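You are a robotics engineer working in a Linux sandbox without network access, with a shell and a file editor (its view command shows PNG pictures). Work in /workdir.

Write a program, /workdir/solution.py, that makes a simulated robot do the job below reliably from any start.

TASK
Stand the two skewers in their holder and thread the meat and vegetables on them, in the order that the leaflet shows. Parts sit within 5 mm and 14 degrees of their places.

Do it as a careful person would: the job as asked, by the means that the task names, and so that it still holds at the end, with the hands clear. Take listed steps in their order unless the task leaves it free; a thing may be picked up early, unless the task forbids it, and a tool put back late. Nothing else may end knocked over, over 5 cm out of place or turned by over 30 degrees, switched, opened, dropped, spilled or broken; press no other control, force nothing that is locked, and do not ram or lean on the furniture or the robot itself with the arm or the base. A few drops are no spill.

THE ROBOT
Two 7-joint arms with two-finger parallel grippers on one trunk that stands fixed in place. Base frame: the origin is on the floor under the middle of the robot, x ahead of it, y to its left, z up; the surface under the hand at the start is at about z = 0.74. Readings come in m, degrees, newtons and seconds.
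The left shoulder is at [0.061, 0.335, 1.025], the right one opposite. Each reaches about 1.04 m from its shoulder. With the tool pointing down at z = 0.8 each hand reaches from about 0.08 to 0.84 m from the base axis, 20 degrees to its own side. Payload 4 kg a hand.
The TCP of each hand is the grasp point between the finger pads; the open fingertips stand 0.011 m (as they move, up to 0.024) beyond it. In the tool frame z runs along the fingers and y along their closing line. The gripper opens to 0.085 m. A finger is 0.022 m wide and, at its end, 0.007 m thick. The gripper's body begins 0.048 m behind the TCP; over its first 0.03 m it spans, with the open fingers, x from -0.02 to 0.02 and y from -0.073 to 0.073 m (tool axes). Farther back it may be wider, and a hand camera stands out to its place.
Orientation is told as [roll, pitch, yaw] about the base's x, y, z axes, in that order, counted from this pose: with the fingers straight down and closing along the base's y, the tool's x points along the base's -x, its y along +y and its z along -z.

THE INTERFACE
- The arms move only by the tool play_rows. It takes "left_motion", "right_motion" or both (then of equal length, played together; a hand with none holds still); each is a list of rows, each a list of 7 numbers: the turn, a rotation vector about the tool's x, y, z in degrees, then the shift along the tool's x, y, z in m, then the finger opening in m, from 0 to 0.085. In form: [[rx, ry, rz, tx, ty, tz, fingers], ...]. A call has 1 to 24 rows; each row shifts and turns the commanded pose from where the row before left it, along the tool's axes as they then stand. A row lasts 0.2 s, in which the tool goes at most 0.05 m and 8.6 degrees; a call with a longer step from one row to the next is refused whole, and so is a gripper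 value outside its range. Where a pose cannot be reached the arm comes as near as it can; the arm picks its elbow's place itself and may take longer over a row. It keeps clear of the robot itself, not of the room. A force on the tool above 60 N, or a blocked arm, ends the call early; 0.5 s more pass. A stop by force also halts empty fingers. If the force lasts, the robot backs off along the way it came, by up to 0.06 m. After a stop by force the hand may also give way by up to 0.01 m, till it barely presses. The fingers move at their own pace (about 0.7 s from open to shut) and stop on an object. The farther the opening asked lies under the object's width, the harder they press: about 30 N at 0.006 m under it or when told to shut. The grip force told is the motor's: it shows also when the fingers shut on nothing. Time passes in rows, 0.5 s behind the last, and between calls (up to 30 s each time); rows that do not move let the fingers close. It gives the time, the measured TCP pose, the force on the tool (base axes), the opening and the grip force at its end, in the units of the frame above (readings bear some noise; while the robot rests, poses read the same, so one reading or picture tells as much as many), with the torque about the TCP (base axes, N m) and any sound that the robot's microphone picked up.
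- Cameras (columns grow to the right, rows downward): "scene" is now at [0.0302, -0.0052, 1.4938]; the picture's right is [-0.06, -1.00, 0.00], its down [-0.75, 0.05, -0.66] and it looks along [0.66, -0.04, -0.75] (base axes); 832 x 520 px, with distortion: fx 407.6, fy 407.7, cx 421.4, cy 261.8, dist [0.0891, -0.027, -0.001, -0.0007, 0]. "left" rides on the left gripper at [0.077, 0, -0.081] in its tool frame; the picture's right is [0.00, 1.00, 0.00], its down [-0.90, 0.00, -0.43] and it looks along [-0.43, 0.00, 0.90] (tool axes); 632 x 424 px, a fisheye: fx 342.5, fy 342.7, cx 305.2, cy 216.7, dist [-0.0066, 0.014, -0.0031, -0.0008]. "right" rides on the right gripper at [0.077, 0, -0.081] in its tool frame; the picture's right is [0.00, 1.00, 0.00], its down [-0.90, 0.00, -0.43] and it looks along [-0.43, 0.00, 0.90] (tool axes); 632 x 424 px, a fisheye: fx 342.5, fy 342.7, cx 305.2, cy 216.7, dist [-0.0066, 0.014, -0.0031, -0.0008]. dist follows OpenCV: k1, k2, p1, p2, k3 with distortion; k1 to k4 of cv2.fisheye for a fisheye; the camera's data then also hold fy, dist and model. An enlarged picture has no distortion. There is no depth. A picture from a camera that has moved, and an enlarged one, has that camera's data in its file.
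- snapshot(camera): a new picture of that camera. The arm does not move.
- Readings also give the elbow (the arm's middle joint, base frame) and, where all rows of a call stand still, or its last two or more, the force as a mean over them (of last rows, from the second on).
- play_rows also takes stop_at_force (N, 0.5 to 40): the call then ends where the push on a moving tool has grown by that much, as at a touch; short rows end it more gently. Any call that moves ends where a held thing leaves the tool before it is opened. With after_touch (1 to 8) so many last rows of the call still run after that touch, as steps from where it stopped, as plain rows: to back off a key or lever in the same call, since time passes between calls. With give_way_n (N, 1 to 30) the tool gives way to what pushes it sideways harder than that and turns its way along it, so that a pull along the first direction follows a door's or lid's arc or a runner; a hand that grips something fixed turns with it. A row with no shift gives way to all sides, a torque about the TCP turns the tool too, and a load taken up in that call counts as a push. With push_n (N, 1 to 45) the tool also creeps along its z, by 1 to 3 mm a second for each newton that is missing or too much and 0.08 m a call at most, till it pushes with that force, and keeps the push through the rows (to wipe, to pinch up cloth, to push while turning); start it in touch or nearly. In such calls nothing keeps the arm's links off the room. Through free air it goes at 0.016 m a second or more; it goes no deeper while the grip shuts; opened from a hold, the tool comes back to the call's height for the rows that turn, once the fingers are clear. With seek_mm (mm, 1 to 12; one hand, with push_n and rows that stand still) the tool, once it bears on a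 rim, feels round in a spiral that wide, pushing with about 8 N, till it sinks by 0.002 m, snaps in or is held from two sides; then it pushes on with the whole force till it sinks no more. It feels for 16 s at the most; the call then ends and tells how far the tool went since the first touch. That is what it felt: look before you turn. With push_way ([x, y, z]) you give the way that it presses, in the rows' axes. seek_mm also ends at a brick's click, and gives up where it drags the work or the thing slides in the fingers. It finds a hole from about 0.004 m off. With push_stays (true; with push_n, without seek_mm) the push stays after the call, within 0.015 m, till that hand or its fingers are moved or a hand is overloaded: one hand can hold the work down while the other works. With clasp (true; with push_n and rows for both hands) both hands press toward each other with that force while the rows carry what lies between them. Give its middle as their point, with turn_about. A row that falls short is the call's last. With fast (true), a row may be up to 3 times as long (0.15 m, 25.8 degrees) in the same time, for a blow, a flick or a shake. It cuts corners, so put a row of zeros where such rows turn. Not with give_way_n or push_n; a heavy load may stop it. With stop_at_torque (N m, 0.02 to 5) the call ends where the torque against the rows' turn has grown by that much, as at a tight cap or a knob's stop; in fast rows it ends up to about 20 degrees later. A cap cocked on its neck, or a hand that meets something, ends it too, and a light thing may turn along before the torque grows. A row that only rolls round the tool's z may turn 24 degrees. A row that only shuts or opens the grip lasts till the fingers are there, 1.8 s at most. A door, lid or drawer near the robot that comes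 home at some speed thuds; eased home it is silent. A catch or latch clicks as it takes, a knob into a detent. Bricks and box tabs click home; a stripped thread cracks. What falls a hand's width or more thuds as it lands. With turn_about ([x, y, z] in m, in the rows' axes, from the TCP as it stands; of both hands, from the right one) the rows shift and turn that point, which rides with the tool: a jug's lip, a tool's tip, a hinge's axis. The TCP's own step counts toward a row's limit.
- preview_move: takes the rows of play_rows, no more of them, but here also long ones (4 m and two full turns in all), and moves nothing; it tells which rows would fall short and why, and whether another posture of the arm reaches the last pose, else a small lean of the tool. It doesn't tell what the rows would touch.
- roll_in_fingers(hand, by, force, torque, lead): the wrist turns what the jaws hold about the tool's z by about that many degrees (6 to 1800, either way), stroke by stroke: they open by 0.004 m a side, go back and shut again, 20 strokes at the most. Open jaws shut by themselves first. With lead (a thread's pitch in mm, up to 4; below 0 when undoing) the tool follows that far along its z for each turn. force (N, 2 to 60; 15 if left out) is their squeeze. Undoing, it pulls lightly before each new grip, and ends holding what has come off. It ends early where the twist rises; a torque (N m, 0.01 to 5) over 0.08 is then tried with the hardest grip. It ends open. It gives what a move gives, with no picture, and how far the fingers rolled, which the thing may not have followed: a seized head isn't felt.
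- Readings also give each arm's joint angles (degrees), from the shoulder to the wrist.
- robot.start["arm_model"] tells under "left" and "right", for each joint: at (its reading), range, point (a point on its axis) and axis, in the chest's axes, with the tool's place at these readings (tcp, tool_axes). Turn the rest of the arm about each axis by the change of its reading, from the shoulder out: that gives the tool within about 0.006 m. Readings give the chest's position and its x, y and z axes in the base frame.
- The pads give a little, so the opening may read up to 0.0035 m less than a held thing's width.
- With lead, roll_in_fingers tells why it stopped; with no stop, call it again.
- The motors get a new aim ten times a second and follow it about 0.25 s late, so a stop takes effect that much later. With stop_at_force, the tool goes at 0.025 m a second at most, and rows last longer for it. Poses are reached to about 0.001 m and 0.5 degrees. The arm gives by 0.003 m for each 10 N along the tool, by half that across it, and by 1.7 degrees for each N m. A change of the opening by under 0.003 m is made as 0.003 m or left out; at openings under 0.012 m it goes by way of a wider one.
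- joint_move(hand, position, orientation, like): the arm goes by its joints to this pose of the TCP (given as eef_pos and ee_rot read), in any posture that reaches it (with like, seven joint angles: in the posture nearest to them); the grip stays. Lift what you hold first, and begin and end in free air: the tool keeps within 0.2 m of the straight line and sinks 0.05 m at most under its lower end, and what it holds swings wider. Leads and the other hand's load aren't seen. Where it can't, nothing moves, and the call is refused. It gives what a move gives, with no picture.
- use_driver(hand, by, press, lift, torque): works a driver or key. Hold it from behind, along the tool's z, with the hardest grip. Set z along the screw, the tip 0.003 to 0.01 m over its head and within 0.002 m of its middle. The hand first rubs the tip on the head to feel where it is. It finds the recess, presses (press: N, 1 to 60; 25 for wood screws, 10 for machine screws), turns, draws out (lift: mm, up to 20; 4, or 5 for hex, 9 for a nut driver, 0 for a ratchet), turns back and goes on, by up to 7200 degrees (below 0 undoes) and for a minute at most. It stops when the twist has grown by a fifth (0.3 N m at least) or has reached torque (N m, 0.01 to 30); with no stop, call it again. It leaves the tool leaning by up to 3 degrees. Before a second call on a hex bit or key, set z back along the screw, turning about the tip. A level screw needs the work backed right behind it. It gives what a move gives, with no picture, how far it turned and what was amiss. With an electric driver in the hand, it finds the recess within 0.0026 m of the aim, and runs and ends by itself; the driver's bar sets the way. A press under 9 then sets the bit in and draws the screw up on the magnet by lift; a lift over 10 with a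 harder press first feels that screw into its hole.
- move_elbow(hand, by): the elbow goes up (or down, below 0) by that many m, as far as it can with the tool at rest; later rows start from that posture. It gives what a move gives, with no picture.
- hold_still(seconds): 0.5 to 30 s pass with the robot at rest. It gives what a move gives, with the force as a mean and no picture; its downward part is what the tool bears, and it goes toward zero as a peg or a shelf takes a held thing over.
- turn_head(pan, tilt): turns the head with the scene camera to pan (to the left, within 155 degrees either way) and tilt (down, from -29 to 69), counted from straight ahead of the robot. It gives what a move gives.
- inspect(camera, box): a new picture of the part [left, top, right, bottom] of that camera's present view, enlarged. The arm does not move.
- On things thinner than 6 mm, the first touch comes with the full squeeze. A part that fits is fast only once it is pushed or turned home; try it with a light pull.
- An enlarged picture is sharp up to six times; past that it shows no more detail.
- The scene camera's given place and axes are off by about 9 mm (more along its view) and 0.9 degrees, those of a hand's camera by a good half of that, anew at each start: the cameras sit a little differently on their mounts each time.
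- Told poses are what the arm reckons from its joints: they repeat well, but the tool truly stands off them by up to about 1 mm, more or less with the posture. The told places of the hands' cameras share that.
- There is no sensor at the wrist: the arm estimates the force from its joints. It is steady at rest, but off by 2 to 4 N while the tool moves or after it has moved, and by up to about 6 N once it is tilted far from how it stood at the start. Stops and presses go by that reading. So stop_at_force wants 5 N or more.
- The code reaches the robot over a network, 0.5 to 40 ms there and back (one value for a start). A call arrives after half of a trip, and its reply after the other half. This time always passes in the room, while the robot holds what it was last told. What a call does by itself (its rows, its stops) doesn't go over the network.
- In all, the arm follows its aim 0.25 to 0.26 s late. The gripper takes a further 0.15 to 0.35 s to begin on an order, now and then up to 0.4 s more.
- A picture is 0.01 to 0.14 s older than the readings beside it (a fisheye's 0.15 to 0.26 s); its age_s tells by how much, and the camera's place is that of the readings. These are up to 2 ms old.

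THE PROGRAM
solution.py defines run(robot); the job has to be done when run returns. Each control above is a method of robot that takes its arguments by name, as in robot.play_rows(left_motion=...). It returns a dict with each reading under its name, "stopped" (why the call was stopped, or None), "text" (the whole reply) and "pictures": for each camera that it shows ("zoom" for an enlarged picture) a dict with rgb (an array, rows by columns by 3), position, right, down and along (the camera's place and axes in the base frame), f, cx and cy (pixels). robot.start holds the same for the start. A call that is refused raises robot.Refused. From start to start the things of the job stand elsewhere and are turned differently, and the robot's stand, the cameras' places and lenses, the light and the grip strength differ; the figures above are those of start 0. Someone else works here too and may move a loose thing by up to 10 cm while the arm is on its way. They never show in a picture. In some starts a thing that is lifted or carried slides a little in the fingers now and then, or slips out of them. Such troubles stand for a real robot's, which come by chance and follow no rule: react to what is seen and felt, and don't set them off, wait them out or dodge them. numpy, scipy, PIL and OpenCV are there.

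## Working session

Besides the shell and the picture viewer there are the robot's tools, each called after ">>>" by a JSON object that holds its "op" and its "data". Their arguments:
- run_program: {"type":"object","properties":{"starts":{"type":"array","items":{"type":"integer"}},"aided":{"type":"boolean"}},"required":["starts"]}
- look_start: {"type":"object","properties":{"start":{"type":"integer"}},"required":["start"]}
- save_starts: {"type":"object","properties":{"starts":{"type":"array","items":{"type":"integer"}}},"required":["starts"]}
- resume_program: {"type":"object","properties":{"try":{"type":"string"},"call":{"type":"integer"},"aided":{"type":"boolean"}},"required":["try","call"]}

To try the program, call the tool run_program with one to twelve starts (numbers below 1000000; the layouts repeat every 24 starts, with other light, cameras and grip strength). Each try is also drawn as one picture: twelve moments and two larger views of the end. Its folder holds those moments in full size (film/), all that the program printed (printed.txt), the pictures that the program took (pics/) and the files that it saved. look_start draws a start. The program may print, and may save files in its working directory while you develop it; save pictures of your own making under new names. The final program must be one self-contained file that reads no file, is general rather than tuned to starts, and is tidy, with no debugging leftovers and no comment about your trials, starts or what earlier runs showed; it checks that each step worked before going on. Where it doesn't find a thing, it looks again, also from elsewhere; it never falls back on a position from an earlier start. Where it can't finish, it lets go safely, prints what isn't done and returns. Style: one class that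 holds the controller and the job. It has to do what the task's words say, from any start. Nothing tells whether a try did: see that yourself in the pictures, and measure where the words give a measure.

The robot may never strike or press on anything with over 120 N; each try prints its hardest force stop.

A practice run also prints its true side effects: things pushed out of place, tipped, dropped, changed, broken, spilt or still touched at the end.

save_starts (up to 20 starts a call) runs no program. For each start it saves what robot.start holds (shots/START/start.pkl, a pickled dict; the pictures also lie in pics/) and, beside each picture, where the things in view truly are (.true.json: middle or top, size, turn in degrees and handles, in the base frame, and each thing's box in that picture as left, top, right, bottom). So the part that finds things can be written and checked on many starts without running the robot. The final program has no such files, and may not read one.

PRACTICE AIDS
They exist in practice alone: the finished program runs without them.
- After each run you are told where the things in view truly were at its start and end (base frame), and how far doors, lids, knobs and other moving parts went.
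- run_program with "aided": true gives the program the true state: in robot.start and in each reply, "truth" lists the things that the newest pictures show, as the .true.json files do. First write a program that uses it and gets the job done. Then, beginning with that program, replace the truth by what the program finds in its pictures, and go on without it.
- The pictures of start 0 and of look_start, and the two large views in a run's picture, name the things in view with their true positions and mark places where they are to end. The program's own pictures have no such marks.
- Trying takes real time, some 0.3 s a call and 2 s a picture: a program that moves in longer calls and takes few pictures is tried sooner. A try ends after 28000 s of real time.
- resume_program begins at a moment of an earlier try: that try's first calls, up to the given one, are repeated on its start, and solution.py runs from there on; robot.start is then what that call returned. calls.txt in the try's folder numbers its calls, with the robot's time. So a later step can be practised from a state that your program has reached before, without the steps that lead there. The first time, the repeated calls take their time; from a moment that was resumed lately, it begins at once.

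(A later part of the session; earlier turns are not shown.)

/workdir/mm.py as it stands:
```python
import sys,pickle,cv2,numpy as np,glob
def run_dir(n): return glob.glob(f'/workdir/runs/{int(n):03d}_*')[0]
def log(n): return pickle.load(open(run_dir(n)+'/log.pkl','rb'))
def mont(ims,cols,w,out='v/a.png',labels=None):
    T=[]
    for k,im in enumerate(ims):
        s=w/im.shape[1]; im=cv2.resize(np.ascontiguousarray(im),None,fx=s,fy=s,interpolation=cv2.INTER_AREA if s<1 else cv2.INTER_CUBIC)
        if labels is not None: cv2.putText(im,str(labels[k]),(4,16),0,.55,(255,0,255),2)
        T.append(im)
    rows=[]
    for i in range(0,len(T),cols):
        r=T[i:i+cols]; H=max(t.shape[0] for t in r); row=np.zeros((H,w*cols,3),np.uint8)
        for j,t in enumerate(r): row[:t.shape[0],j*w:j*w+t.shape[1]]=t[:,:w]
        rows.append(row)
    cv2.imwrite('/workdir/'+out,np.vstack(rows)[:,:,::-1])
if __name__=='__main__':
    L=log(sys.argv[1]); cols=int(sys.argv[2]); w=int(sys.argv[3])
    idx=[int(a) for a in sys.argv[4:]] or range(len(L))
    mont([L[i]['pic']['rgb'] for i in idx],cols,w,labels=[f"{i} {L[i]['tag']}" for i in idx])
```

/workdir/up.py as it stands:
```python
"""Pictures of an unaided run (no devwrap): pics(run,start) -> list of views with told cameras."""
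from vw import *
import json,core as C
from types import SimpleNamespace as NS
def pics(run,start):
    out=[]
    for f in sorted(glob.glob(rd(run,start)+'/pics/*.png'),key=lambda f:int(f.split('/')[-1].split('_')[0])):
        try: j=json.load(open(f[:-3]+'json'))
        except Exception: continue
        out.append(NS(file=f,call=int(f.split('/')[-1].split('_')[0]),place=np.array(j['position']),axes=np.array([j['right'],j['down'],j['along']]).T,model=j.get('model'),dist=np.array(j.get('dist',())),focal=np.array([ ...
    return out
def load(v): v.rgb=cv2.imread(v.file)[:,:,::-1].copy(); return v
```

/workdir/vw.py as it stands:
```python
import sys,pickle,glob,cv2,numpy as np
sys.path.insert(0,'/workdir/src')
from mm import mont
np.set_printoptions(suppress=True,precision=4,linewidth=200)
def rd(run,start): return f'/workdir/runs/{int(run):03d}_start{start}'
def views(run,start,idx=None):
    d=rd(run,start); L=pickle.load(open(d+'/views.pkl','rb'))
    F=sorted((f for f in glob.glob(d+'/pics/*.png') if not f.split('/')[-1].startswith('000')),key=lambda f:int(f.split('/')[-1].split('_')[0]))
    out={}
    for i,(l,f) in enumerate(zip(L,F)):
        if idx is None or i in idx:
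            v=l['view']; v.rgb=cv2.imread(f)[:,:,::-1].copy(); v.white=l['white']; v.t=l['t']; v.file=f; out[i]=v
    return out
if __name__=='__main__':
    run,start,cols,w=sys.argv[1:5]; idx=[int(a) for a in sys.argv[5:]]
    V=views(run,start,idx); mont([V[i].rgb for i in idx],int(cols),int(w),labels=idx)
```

>>> {"op": "run_program", "data": {"starts": [90,117,110,120,97,98,99,101,102,103,104,105]}}

```text
start 90: the program ran to its end; ended at 1113 s after 709 calls; force stops 0; side effects: none; picture: runs/042_start90/film.png
truly, at the start (base frame, m): beech-handled skewer middle [0.556, -0.053, 0.759], turned 180.0 degrees; beech-handled skewer middle [0.604, -0.053, 0.759], turned -180.0 degrees; lamb cube middle [0.51, 0.195, 0.754], turned 162.0 degrees; onion chunk middle [0.537, -0.327, 0.749], turned -167.0 degrees; lamb cube middle [0.749, 0.027, 0.76], turned -33.0 degrees; pepper chunk middle [0.624, -0.346, 0.762], turned -115.0 degrees; lamb cube middle [0.774, 0.387, 0.766], turned 120.0 degrees; chicken cube middle [0.731, 0.135, 0.754], turned 87.0 degrees; pepper chunk middle [0.704, -0.491, 0.762], turned -54.0 degrees; chicken cube middle [0.524, 0.299, 0.755], turned 103.0 degrees; small tomato middle [0.805, -0.41, 0.766], turned -9.0 degrees; chicken cube middle [0.693, 0.34, 0.765], turned -59.0 degrees; blue prep board middle [0.697, -0.388, 0.746], turned -92.0 degrees; white prep board middle [0.686, 0.272, 0.746], turned -87.0 degrees
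truly, at the end (base frame, m): beech-handled skewer middle [0.72, -0.11, 0.853], turned -90.0 degrees; beech-handled skewer middle [0.72, 0.01, 0.853], turned -90.0 degrees; lamb cube middle [0.72, 0.01, 0.868], turned -95.0 degrees; onion chunk middle [0.72, 0.01, 0.845], turned -91.0 degrees; lamb cube middle [0.72, 0.009, 0.822], turned -90.0 degrees; pepper chunk middle [0.72, -0.11, 0.845], turned -91.0 degrees; lamb cube middle [0.72, 0.01, 0.916], turned 89.0 degrees; chicken cube middle [0.72, -0.109, 0.821], turned -90.0 degrees; pepper chunk middle [0.72, 0.01, 0.892], turned -90.0 degrees; chicken cube middle [0.72, -0.111, 0.868], turned -93.0 degrees; small tomato middle [0.72, -0.111, 0.896], turned 90.0 degrees; chicken cube middle [0.72, -0.111, 0.924], turned -94.0 degrees; blue prep board middle [0.697, -0.388, 0.746], turned -92.0 degrees; white prep board middle [0.686, 0.272, 0.746], turned -87.0 degrees
Both skewers stand and are threaded.

start 117: the program ran to its end; ended at 1444 s after 917 calls; force stops 0; side effects: none; picture: runs/042_start117/film.png
truly, at the start (base frame, m): beech-handled skewer middle [0.556, -0.103, 0.759], turned 180.0 degrees; beech-handled skewer middle [0.604, -0.103, 0.759], turned -180.0 degrees; lamb cube middle [0.687, 0.185, 0.766], turned -154.0 degrees; onion chunk middle [0.506, -0.326, 0.749], turned -35.0 degrees; lamb cube middle [0.626, 0.037, 0.757], turned -120.0 degrees; pepper chunk middle [0.586, -0.277, 0.75], turned 61.0 degrees; lamb cube middle [0.62, 0.155, 0.766], turned -49.0 degrees; chicken cube middle [0.673, 0.082, 0.765], turned 16.0 degrees; pepper chunk middle [0.731, -0.076, 0.756], turned -154.0 degrees; chicken cube middle [0.62, 0.34, 0.754], turned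 -41.0 degrees; small tomato middle [0.682, -0.338, 0.766], turned 111.0 degrees; chicken cube middle [0.709, -0.01, 0.76], turned 78.0 degrees; white prep board middle [0.661, 0.2, 0.746], turned -80.0 degrees
truly, at the end (base frame, m): beech-handled skewer middle [0.72, -0.16, 0.853], turned -90.0 degrees; beech-handled skewer middle [0.72, -0.04, 0.853], turned -90.0 degrees; lamb cube middle [0.72, -0.04, 0.868], turned -94.0 degrees; onion chunk middle [0.72, -0.04, 0.845], turned -93.0 degrees; lamb cube middle [0.719, -0.04, 0.916], turned 92.0 degrees; pepper chunk middle [0.719, -0.04, 0.892], turned 89.0 degrees; lamb cube middle [0.72, -0.04, 0.822], turned -94.0 degrees; chicken cube middle [0.72, -0.16, 0.868], turned -93.0 degrees; pepper chunk middle [0.72, -0.16, 0.845], turned 89.0 degrees; chicken cube middle [0.719, -0.16, 0.924], turned 90.0 degrees; small tomato middle [0.72, -0.161, 0.896], turned 89.0 degrees; chicken cube middle [0.72, -0.16, 0.821], turned -94.0 degrees; blue prep board middle [0.692, -0.411, 0.746], turned -86.0 degrees; white prep board middle [0.661, 0.2, 0.746], turned -80.0 degrees
the lamb has slid in the fingers
what the left hand carried slipped out
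what the right hand carried slipped out
Both skewers stand and are threaded.

start 110: the program ran to its end; ended at 1399 s after 878 calls; force stops 0; side effects: none; picture: runs/042_start110/film.png
truly, at the start (base frame, m): beech-handled skewer middle [0.556, -0.103, 0.759], turned 180.0 degrees; beech-handled skewer middle [0.604, -0.103, 0.759], turned -180.0 degrees; lamb cube middle [0.673, 0.232, 0.766], turned 111.0 degrees; onion chunk middle [0.712, -0.436, 0.761], turned 154.0 degrees; lamb cube middle [0.7, 0.358, 0.754], turned 68.0 degrees; pepper chunk middle [0.594, -0.269, 0.75], turned -142.0 degrees; lamb cube middle [0.695, 0.134, 0.766], turned 132.0 degrees; chicken cube middle [0.801, 0.299, 0.765], turned -172.0 degrees; pepper chunk middle [0.753, -0.072, 0.756], turned -121.0 degrees; chicken cube middle [0.58, 0.232, 0.765], turned 135.0 degrees; small tomato middle [0.712, -0.505, 0.766], turned 122.0 degrees; chicken cube middle [0.616, 0.293, 0.765], turned -126.0 degrees; blue prep board middle [0.684, -0.422, 0.746], turned -98.0 degrees; white prep board middle [0.69, 0.216, 0.746], turned -96.0 degrees
truly, at the end (base frame, m): beech-handled skewer middle [0.72, -0.16, 0.853], turned -90.0 degrees; beech-handled skewer middle [0.72, -0.04, 0.853], turned -90.0 degrees; lamb cube middle [0.72, -0.041, 0.822], turned 88.0 degrees; onion chunk middle [0.721, -0.04, 0.845], turned -90.0 degrees; lamb cube middle [0.72, -0.04, 0.916], turned 89.0 degrees; pepper chunk middle [0.72, -0.04, 0.892], turned 88.0 degrees; lamb cube middle [0.72, -0.04, 0.868], turned 93.0 degrees; chicken cube middle [0.72, -0.16, 0.924], turned 89.0 degrees; pepper chunk middle [0.72, -0.16, 0.845], turned 85.0 degrees; chicken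 cube middle [0.72, -0.16, 0.821], turned 89.0 degrees; small tomato middle [0.721, -0.161, 0.896], turned 89.0 degrees; chicken cube middle [0.72, -0.161, 0.868], turned -91.0 degrees; blue prep board middle [0.684, -0.422, 0.746], turned -98.0 degrees; white prep board middle [0.69, 0.216, 0.746], turned -96.0 degrees
what the left hand carried slipped out
what the left hand carried slipped out
Both skewers stand and are threaded.

start 120: the program ran to its end; ended at 1162 s after 764 calls; force stops 0; side effects: none; picture: runs/042_start120/film.png
truly, at the start (base frame, m): beech-handled skewer middle [0.556, -0.103, 0.759], turned 180.0 degrees; beech-handled skewer middle [0.604, -0.103, 0.759], turned -180.0 degrees; lamb cube middle [0.664, -0.113, 0.757], turned 77.0 degrees; onion chunk middle [0.549, -0.261, 0.749], turned -118.0 degrees; lamb cube middle [0.745, 0.027, 0.756], turned -131.0 degrees; pepper chunk middle [0.637, -0.422, 0.762], turned 78.0 degrees; lamb cube middle [0.75, -0.147, 0.76], turned -10.0 degrees; chicken cube middle [0.648, 0.351, 0.754], turned -158.0 degrees; pepper chunk middle [0.759, -0.373, 0.762], turned 10.0 degrees; chicken cube middle [0.694, 0.128, 0.765], turned -167.0 degrees; small tomato middle [0.662, -0.215, 0.755], turned -83.0 degrees; chicken cube middle [0.635, 0.271, 0.765], turned 111.0 degrees; white prep board middle [0.685, 0.19, 0.746], turned -90.0 degrees; blue prep board middle [0.658, -0.422, 0.746], turned -102.0 degrees
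truly, at the end (base frame, m): beech-handled skewer middle [0.72, -0.16, 0.853], turned -90.0 degrees; beech-handled skewer middle [0.72, -0.04, 0.853], turned -90.0 degrees; lamb cube middle [0.72, -0.04, 0.868], turned 88.0 degrees; onion chunk middle [0.721, -0.04, 0.845], turned -91.0 degrees; lamb cube middle [0.72, -0.04, 0.916], turned 88.0 degrees; pepper chunk middle [0.72, -0.16, 0.845], turned 90.0 degrees; lamb cube middle [0.72, -0.04, 0.822], turned -96.0 degrees; chicken cube middle [0.72, -0.16, 0.924], turned -91.0 degrees; pepper chunk middle [0.72, -0.04, 0.892], turned 92.0 degrees; chicken cube middle [0.72, -0.16, 0.821], turned -92.0 degrees; small tomato middle [0.721, -0.16, 0.896], turned -92.0 degrees; chicken cube middle [0.721, -0.161, 0.868], turned -91.0 degrees; blue prep board middle [0.658, -0.422, 0.746], turned -102.0 degrees; white prep board middle [0.685, 0.19, 0.746], turned -90.0 degrees
Both skewers stand and are threaded.

start 97: the program ran to its end; ended at 1238 s after 780 calls; force stops 0; side effects: none; picture: runs/042_start97/film.png
truly, at the start (base frame, m): beech-handled skewer middle [0.556, -0.053, 0.759], turned 180.0 degrees; beech-handled skewer middle [0.604, -0.053, 0.759], turned -180.0 degrees; lamb cube middle [0.666, -0.036, 0.757], turned -9.0 degrees; onion chunk middle [0.504, -0.185, 0.749], turned 142.0 degrees; lamb cube middle [0.75, 0.182, 0.766], turned 56.0 degrees; pepper chunk middle [0.598, -0.254, 0.755], turned -84.0 degrees; lamb cube middle [0.694, 0.245, 0.766], turned 115.0 degrees; chicken cube middle [0.685, 0.392, 0.754], turned -2.0 degrees; pepper chunk middle [0.775, -0.341, 0.762], turned -165.0 degrees; chicken cube middle [0.815, 0.091, 0.754], turned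 75.0 degrees; small tomato middle [0.757, -0.095, 0.76], turned -167.0 degrees; chicken cube middle [0.628, 0.103, 0.758], turned 91.0 degrees; blue prep board middle [0.661, -0.38, 0.746], turned -83.0 degrees; white prep board middle [0.685, 0.24, 0.746], turned -90.0 degrees
truly, at the end (base frame, m): beech-handled skewer middle [0.72, -0.11, 0.853], turned -90.0 degrees; beech-handled skewer middle [0.72, 0.01, 0.853], turned -90.0 degrees; lamb cube middle [0.719, 0.009, 0.822], turned -91.0 degrees; onion chunk middle [0.719, 0.01, 0.845], turned 88.0 degrees; lamb cube middle [0.719, 0.01, 0.916], turned 89.0 degrees; pepper chunk middle [0.72, -0.109, 0.845], turned -90.0 degrees; lamb cube middle [0.72, 0.01, 0.868], turned 89.0 degrees; chicken cube middle [0.72, -0.109, 0.924], turned 88.0 degrees; pepper chunk middle [0.719, 0.01, 0.892], turned -89.0 degrees; chicken cube middle [0.72, -0.109, 0.821], turned 90.0 degrees; small tomato middle [0.72, -0.109, 0.896], turned 90.0 degrees; chicken cube middle [0.72, -0.109, 0.868], turned -91.0 degrees; blue prep board middle [0.661, -0.38, 0.746], turned -83.0 degrees; white prep board middle [0.685, 0.24, 0.746], turned -90.0 degrees
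the pepper is not where it was
Both skewers stand and are threaded.

start 98: the program ran to its end; ended at 1255 s after 831 calls; force stops 0; side effects: none; picture: runs/042_start98/film.png
truly, at the start (base frame, m): beech-handled skewer middle [0.556, -0.153, 0.759], turned 180.0 degrees; beech-handled skewer middle [0.604, -0.153, 0.759], turned -180.0 degrees; lamb cube middle [0.519, 0.167, 0.754], turned 25.0 degrees; onion chunk middle [0.619, -0.534, 0.761], turned -165.0 degrees; lamb cube middle [0.682, -0.026, 0.757], turned -92.0 degrees; pepper chunk middle [0.603, -0.396, 0.762], turned -64.0 degrees; lamb cube middle [0.503, -0.005, 0.754], turned 173.0 degrees; chicken cube middle [0.691, -0.113, 0.76], turned 157.0 degrees; pepper chunk middle [0.554, -0.562, 0.755], turned -133.0 degrees; chicken cube middle [0.835, 0.114, 0.754], turned 163.0 degrees; small tomato middle [0.659, -0.253, 0.754], turned -167.0 degrees; chicken cube middle [0.61, 0.071, 0.765], turned 107.0 degrees; white prep board middle [0.691, 0.138, 0.746], turned -90.0 degrees; blue prep board middle [0.637, -0.434, 0.746], turned -93.0 degrees
truly, at the end (base frame, m): beech-handled skewer middle [0.72, -0.21, 0.853], turned -91.0 degrees; beech-handled skewer middle [0.72, -0.09, 0.853], turned -90.0 degrees; lamb cube middle [0.721, -0.091, 0.916], turned -92.0 degrees; onion chunk middle [0.72, -0.09, 0.845], turned -93.0 degrees; lamb cube middle [0.721, -0.091, 0.822], turned -91.0 degrees; pepper chunk middle [0.72, -0.21, 0.845], turned 89.0 degrees; lamb cube middle [0.72, -0.09, 0.868], turned -93.0 degrees; chicken cube middle [0.72, -0.21, 0.821], turned -94.0 degrees; pepper chunk middle [0.721, -0.09, 0.892], turned 89.0 degrees; chicken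 cube middle [0.72, -0.21, 0.924], turned 89.0 degrees; small tomato middle [0.72, -0.21, 0.896], turned 91.0 degrees; chicken cube middle [0.72, -0.21, 0.868], turned -92.0 degrees; white prep board middle [0.691, 0.138, 0.746], turned -90.0 degrees; blue prep board middle [0.637, -0.434, 0.746], turned -93.0 degrees
what the left hand carried slipped out
the lamb has slid in the fingers
the lamb is not where it was
what the right hand carried slipped out
Both skewers stand and are threaded.

start 99: the program ran to its end; ended at 1523 s after 981 calls; force stops 0; side effects: none; picture: runs/042_start99/film.png
truly, at the start (base frame, m): beech-handled skewer middle [0.556, -0.103, 0.759], turned 180.0 degrees; beech-handled skewer middle [0.604, -0.103, 0.759], turned -180.0 degrees; lamb cube middle [0.838, 0.275, 0.754], turned 53.0 degrees; onion chunk middle [0.661, -0.305, 0.761], turned -88.0 degrees; lamb cube middle [0.818, -0.052, 0.754], turned 86.0 degrees; pepper chunk middle [0.704, -0.458, 0.762], turned 28.0 degrees; lamb cube middle [0.664, 0.317, 0.766], turned 71.0 degrees; chicken cube middle [0.721, 0.256, 0.765], turned -58.0 degrees; pepper chunk middle [0.757, -0.259, 0.762], turned 92.0 degrees; chicken cube middle [0.742, 0.344, 0.754], turned -63.0 degrees; small tomato middle [0.574, -0.407, 0.766], turned -158.0 degrees; chicken cube middle [0.542, 0.259, 0.765], turned -52.0 degrees; white prep board middle [0.645, 0.214, 0.746], turned -96.0 degrees
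truly, at the end (base frame, m): beech-handled skewer middle [0.72, -0.04, 0.853], turned -91.0 degrees; beech-handled skewer middle [0.72, -0.16, 0.853], turned 87.0 degrees; lamb cube middle [0.719, -0.04, 0.916], turned 89.0 degrees; onion chunk middle [0.72, -0.04, 0.845], turned 86.0 degrees; lamb cube middle [0.72, -0.041, 0.822], turned 90.0 degrees; pepper chunk middle [0.719, -0.041, 0.892], turned -90.0 degrees; lamb cube middle [0.719, -0.041, 0.868], turned 88.0 degrees; chicken cube middle [0.719, -0.16, 0.821], turned 90.0 degrees; pepper chunk middle [0.72, -0.16, 0.845], turned 85.0 degrees; chicken cube middle [0.72, -0.16, 0.924], turned 88.0 degrees; small tomato middle [0.72, -0.16, 0.896], turned -97.0 degrees; chicken cube middle [0.72, -0.16, 0.868], turned -92.0 degrees; white prep board middle [0.645, 0.214, 0.746], turned -96.0 degrees; blue prep board middle [0.693, -0.358, 0.746], turned -84.0 degrees
what the right hand carried slipped out
the fingers did not shut on the skewer
the fingers did not shut on the skewer
the fingers did not shut on the skewer
what the right hand carried slipped out
Both skewers stand and are threaded.

start 101: the program ran to its end; ended at 1322 s after 839 calls; force stops 0; side effects: none; picture: runs/042_start101/film.png
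truly, at the start (base frame, m): beech-handled skewer middle [0.556, -0.053, 0.759], turned 180.0 degrees; beech-handled skewer middle [0.604, -0.053, 0.759], turned -180.0 degrees; lamb cube middle [0.774, 0.189, 0.754], turned 174.0 degrees; onion chunk middle [0.738, -0.444, 0.761], turned -122.0 degrees; lamb cube middle [0.651, -0.063, 0.754], turned 68.0 degrees; pepper chunk middle [0.659, -0.49, 0.754], turned -115.0 degrees; lamb cube middle [0.637, 0.142, 0.766], turned -156.0 degrees; chicken cube middle [0.72, 0.309, 0.765], turned -141.0 degrees; pepper chunk middle [0.774, -0.049, 0.752], turned -175.0 degrees; chicken cube middle [0.711, 0.406, 0.754], turned 32.0 degrees; small tomato middle [0.663, -0.182, 0.755], turned -7.0 degrees; chicken cube middle [0.718, 0.251, 0.765], turned 154.0 degrees; white prep board middle [0.632, 0.216, 0.746], turned -93.0 degrees; blue prep board middle [0.661, -0.353, 0.746], turned -98.0 degrees
truly, at the end (base frame, m): beech-handled skewer middle [0.72, -0.11, 0.853], turned -90.0 degrees; beech-handled skewer middle [0.72, 0.01, 0.853], turned -91.0 degrees; lamb cube middle [0.72, 0.009, 0.916], turned 87.0 degrees; onion chunk middle [0.72, 0.009, 0.845], turned -94.0 degrees; lamb cube middle [0.72, 0.009, 0.822], turned -93.0 degrees; pepper chunk middle [0.72, 0.01, 0.892], turned 89.0 degrees; lamb cube middle [0.72, 0.009, 0.868], turned 88.0 degrees; chicken cube middle [0.72, -0.109, 0.868], turned 92.0 degrees; pepper chunk middle [0.72, -0.11, 0.845], turned 87.0 degrees; chicken cube middle [0.72, -0.11, 0.924], turned -92.0 degrees; small tomato middle [0.72, -0.109, 0.896], turned -91.0 degrees; chicken cube middle [0.72, -0.109, 0.821], turned -92.0 degrees; blue prep board middle [0.661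, -0.353, 0.746], turned -98.0 degrees; white prep board middle [0.632, 0.216, 0.746], turned -93.0 degrees
what the right hand carried slipped out
what the left hand carried slipped out
what the right hand carried slipped out
what the left hand carried slipped out
Both skewers stand and are threaded.

start 102: the program ran to its end; ended at 981 s after 648 calls; force stops 0; side effects: none; picture: runs/042_start102/film.png
truly, at the start (base frame, m): beech-handled skewer middle [0.556, -0.103, 0.759], turned 180.0 degrees; beech-handled skewer middle [0.604, -0.103, 0.759], turned -180.0 degrees; lamb cube middle [0.516, 0.114, 0.766], turned -150.0 degrees; onion chunk middle [0.692, -0.322, 0.761], turned -13.0 degrees; lamb cube middle [0.714, 0.244, 0.766], turned 108.0 degrees; pepper chunk middle [0.551, -0.41, 0.752], turned -138.0 degrees; lamb cube middle [0.656, 0.195, 0.766], turned 164.0 degrees; chicken cube middle [0.751, -0.064, 0.76], turned -34.0 degrees; pepper chunk middle [0.81, -0.239, 0.75], turned -13.0 degrees; chicken cube middle [0.639, 0.123, 0.765], turned -78.0 degrees; small tomato middle [0.782, -0.544, 0.766], turned 161.0 degrees; chicken cube middle [0.688, -0.075, 0.76], turned 118.0 degrees; white prep board middle [0.636, 0.197, 0.746], turned -92.0 degrees
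truly, at the end (base frame, m): beech-handled skewer middle [0.72, -0.16, 0.853], turned -90.0 degrees; beech-handled skewer middle [0.72, -0.04, 0.853], turned -91.0 degrees; lamb cube middle [0.72, -0.04, 0.868], turned 88.0 degrees; onion chunk middle [0.72, -0.04, 0.845], turned -90.0 degrees; lamb cube middle [0.72, -0.04, 0.916], turned 87.0 degrees; pepper chunk middle [0.72, -0.04, 0.892], turned -91.0 degrees; lamb cube middle [0.72, -0.04, 0.822], turned 89.0 degrees; chicken cube middle [0.719, -0.159, 0.821], turned -91.0 degrees; pepper chunk middle [0.719, -0.16, 0.845], turned -93.0 degrees; chicken cube middle [0.719, -0.159, 0.924], turned -92.0 degrees; small tomato middle [0.72, -0.159, 0.896], turned -90.0 degrees; chicken cube middle [0.719, -0.159, 0.868], turned 88.0 degrees; blue prep board middle [0.691, -0.44, 0.746], turned -94.0 degrees; white prep board middle [0.636, 0.197, 0.746], turned -92.0 degrees; skewer leaflet middle [0.904, 0.016, 0.873], turned -90.0 degrees
what the left hand carried slipped out
Both skewers stand and are threaded.

start 103: the program ran to its end; ended at 1065 s after 706 calls; force stops 0; side effects: none; picture: runs/042_start103/film.png
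truly, at the start (base frame, m): beech-handled skewer middle [0.556, -0.203, 0.759], turned 180.0 degrees; beech-handled skewer middle [0.604, -0.203, 0.759], turned -180.0 degrees; lamb cube middle [0.734, -0.227, 0.76], turned 24.0 degrees; onion chunk middle [0.661, -0.224, 0.749], turned -92.0 degrees; lamb cube middle [0.766, -0.063, 0.754], turned -80.0 degrees; pepper chunk middle [0.535, -0.547, 0.762], turned 77.0 degrees; lamb cube middle [0.583, -0.052, 0.754], turned 90.0 degrees; chicken cube middle [0.774, -0.166, 0.756], turned -131.0 degrees; pepper chunk middle [0.571, -0.606, 0.762], turned 86.0 degrees; chicken cube middle [0.605, 0.24, 0.757], turned 5.0 degrees; small tomato middle [0.814, -0.645, 0.756], turned -42.0 degrees; chicken cube middle [0.824, 0.197, 0.758], turned -8.0 degrees; white prep board middle [0.69, 0.111, 0.746], turned -84.0 degrees; blue prep board middle [0.657, -0.519, 0.746], turned -99.0 degrees
truly, at the end (base frame, m): beech-handled skewer middle [0.72, -0.26, 0.853], turned -92.0 degrees; beech-handled skewer middle [0.72, -0.14, 0.853], turned -90.0 degrees; lamb cube middle [0.719, -0.14, 0.868], turned 88.0 degrees; onion chunk middle [0.72, -0.141, 0.845], turned -92.0 degrees; lamb cube middle [0.72, -0.141, 0.822], turned -89.0 degrees; pepper chunk middle [0.72, -0.26, 0.845], turned 87.0 degrees; lamb cube middle [0.72, -0.14, 0.916], turned 90.0 degrees; chicken cube middle [0.72, -0.259, 0.821], turned 87.0 degrees; pepper chunk middle [0.72, -0.14, 0.892], turned 86.0 degrees; chicken cube middle [0.72, -0.26, 0.924], turned -92.0 degrees; small tomato middle [0.72, -0.26, 0.896], turned 82.0 degrees; chicken cube middle [0.72, -0.26, 0.868], turned -93.0 degrees; blue prep board middle [0.657, -0.519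, 0.746], turned -99.0 degrees; white prep board middle [0.69, 0.111, 0.746], turned -84.0 degrees
Both skewers stand and are threaded.

start 104: the program ran to its end; ended at 1178 s after 736 calls; force stops 0; side effects: none; picture: runs/042_start104/film.png
truly, at the start (base frame, m): beech-handled skewer middle [0.556, -0.103, 0.759], turned 180.0 degrees; beech-handled skewer middle [0.604, -0.103, 0.759], turned -180.0 degrees; lamb cube middle [0.695, 0.266, 0.766], turned 129.0 degrees; onion chunk middle [0.774, -0.048, 0.751], turned 101.0 degrees; lamb cube middle [0.801, 0.06, 0.766], turned 178.0 degrees; pepper chunk middle [0.66, -0.274, 0.762], turned 59.0 degrees; lamb cube middle [0.658, 0.023, 0.754], turned 178.0 degrees; chicken cube middle [0.729, 0.349, 0.754], turned -87.0 degrees; pepper chunk middle [0.622, -0.505, 0.762], turned -26.0 degrees; chicken cube middle [0.589, 0.084, 0.765], turned 14.0 degrees; small tomato middle [0.753, -0.463, 0.766], turned -77.0 degrees; chicken cube middle [0.625, 0.269, 0.765], turned -164.0 degrees; blue prep board middle [0.658, -0.39, 0.746], turned -83.0 degrees; white prep board middle [0.696, 0.174, 0.746], turned -90.0 degrees
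truly, at the end (base frame, m): beech-handled skewer middle [0.72, -0.16, 0.853], turned -91.0 degrees; beech-handled skewer middle [0.72, -0.04, 0.853], turned -91.0 degrees; lamb cube middle [0.72, -0.041, 0.868], turned 89.0 degrees; onion chunk middle [0.72, -0.041, 0.845], turned 88.0 degrees; lamb cube middle [0.72, -0.041, 0.916], turned 86.0 degrees; pepper chunk middle [0.72, -0.16, 0.845], turned 86.0 degrees; lamb cube middle [0.72, -0.04, 0.822], turned 90.0 degrees; chicken cube middle [0.72, -0.16, 0.924], turned -93.0 degrees; pepper chunk middle [0.72, -0.041, 0.892], turned -90.0 degrees; chicken cube middle [0.72, -0.16, 0.821], turned 87.0 degrees; small tomato middle [0.72, -0.159, 0.896], turned -90.0 degrees; chicken cube middle [0.719, -0.159, 0.868], turned -92.0 degrees; blue prep board middle [0.658, -0.39, 0.746], turned -83.0 degrees; white prep board middle [0.696, 0.174, 0.746], turned -90.0 degrees
the lamb is not where it was
Both skewers stand and are threaded.

start 105: the program ran to its end; ended at 1507 s after 925 calls; force stops 0; side effects: none; picture: runs/042_start105/film.png
truly, at the start (base frame, m): beech-handled skewer middle [0.556, -0.053, 0.759], turned 180.0 degrees; beech-handled skewer middle [0.604, -0.053, 0.759], turned -180.0 degrees; lamb cube middle [0.75, -0.089, 0.76], turned -25.0 degrees; onion chunk middle [0.692, -0.269, 0.761], turned -10.0 degrees; lamb cube middle [0.715, 0.304, 0.766], turned 102.0 degrees; pepper chunk middle [0.59, -0.427, 0.762], turned -20.0 degrees; lamb cube middle [0.644, 0.354, 0.766], turned 60.0 degrees; chicken cube middle [0.725, 0.078, 0.756], turned -54.0 degrees; pepper chunk middle [0.508, -0.12, 0.75], turned -11.0 degrees; chicken cube middle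 [0.788, 0.323, 0.765], turned 8.0 degrees; small tomato middle [0.707, -0.516, 0.755], turned 161.0 degrees; chicken cube middle [0.559, 0.391, 0.758], turned -111.0 degrees; white prep board middle [0.676, 0.275, 0.746], turned -77.0 degrees
truly, at the end (base frame, m): beech-handled skewer middle [0.72, -0.11, 0.853], turned -90.0 degrees; beech-handled skewer middle [0.72, 0.01, 0.853], turned -91.0 degrees; lamb cube middle [0.72, 0.01, 0.822], turned -92.0 degrees; onion chunk middle [0.72, 0.01, 0.845], turned -93.0 degrees; lamb cube middle [0.72, 0.01, 0.868], turned 86.0 degrees; pepper chunk middle [0.719, -0.11, 0.845], turned 89.0 degrees; lamb cube middle [0.72, 0.009, 0.916], turned 88.0 degrees; chicken cube middle [0.72, -0.111, 0.868], turned -95.0 degrees; pepper chunk middle [0.72, 0.01, 0.892], turned -90.0 degrees; chicken cube middle [0.72, -0.11, 0.821], turned -92.0 degrees; small tomato middle [0.72, -0.11, 0.896], turned -91.0 degrees; chicken cube middle [0.72, -0.11, 0.924], turned -93.0 degrees; white prep board middle [0.676, 0.275, 0.746], turned -77.0 degrees; blue prep board middle [0.684, -0.375, 0.746], turned -97.0 degrees
what the right hand carried slipped out
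what the right hand carried slipped out
what the right hand carried slipped out
what the right hand carried slipped out
Both skewers stand and are threaded.
```

```bash
cd /workdir && python3 - <<'E'
from up import *
P=[v for v in pics(42,99) if 'zoom' in v.file and 60<v.call<330]
print(' '.join('%d%s'%(v.call,'s' if v.place[2]>1.3 else '') for v in P))
E
```

```text
63 67 79s 80s 83 86 90 98s 99s 100s 101s 130 134 139 143s 144s 145s 146s 174 178 183 188s 189s 190s 191s 218 222 227 232s 233s 234s 235s 258 262 266 274s 289s 301s 302s 306 310 313 321s
```

```bash
cd /workdir && python3 - <<'E'
import cv2
from mm import mont
N=(130,134,139,174,178,183,218,222,227,258,262,266)
mont([cv2.imread('/workdir/runs/042_start99/pics/%03d_zoom.png'%n)[:,:,::-1] for n in N],6,220,labels=N)
E
```

```text
(no output)
```

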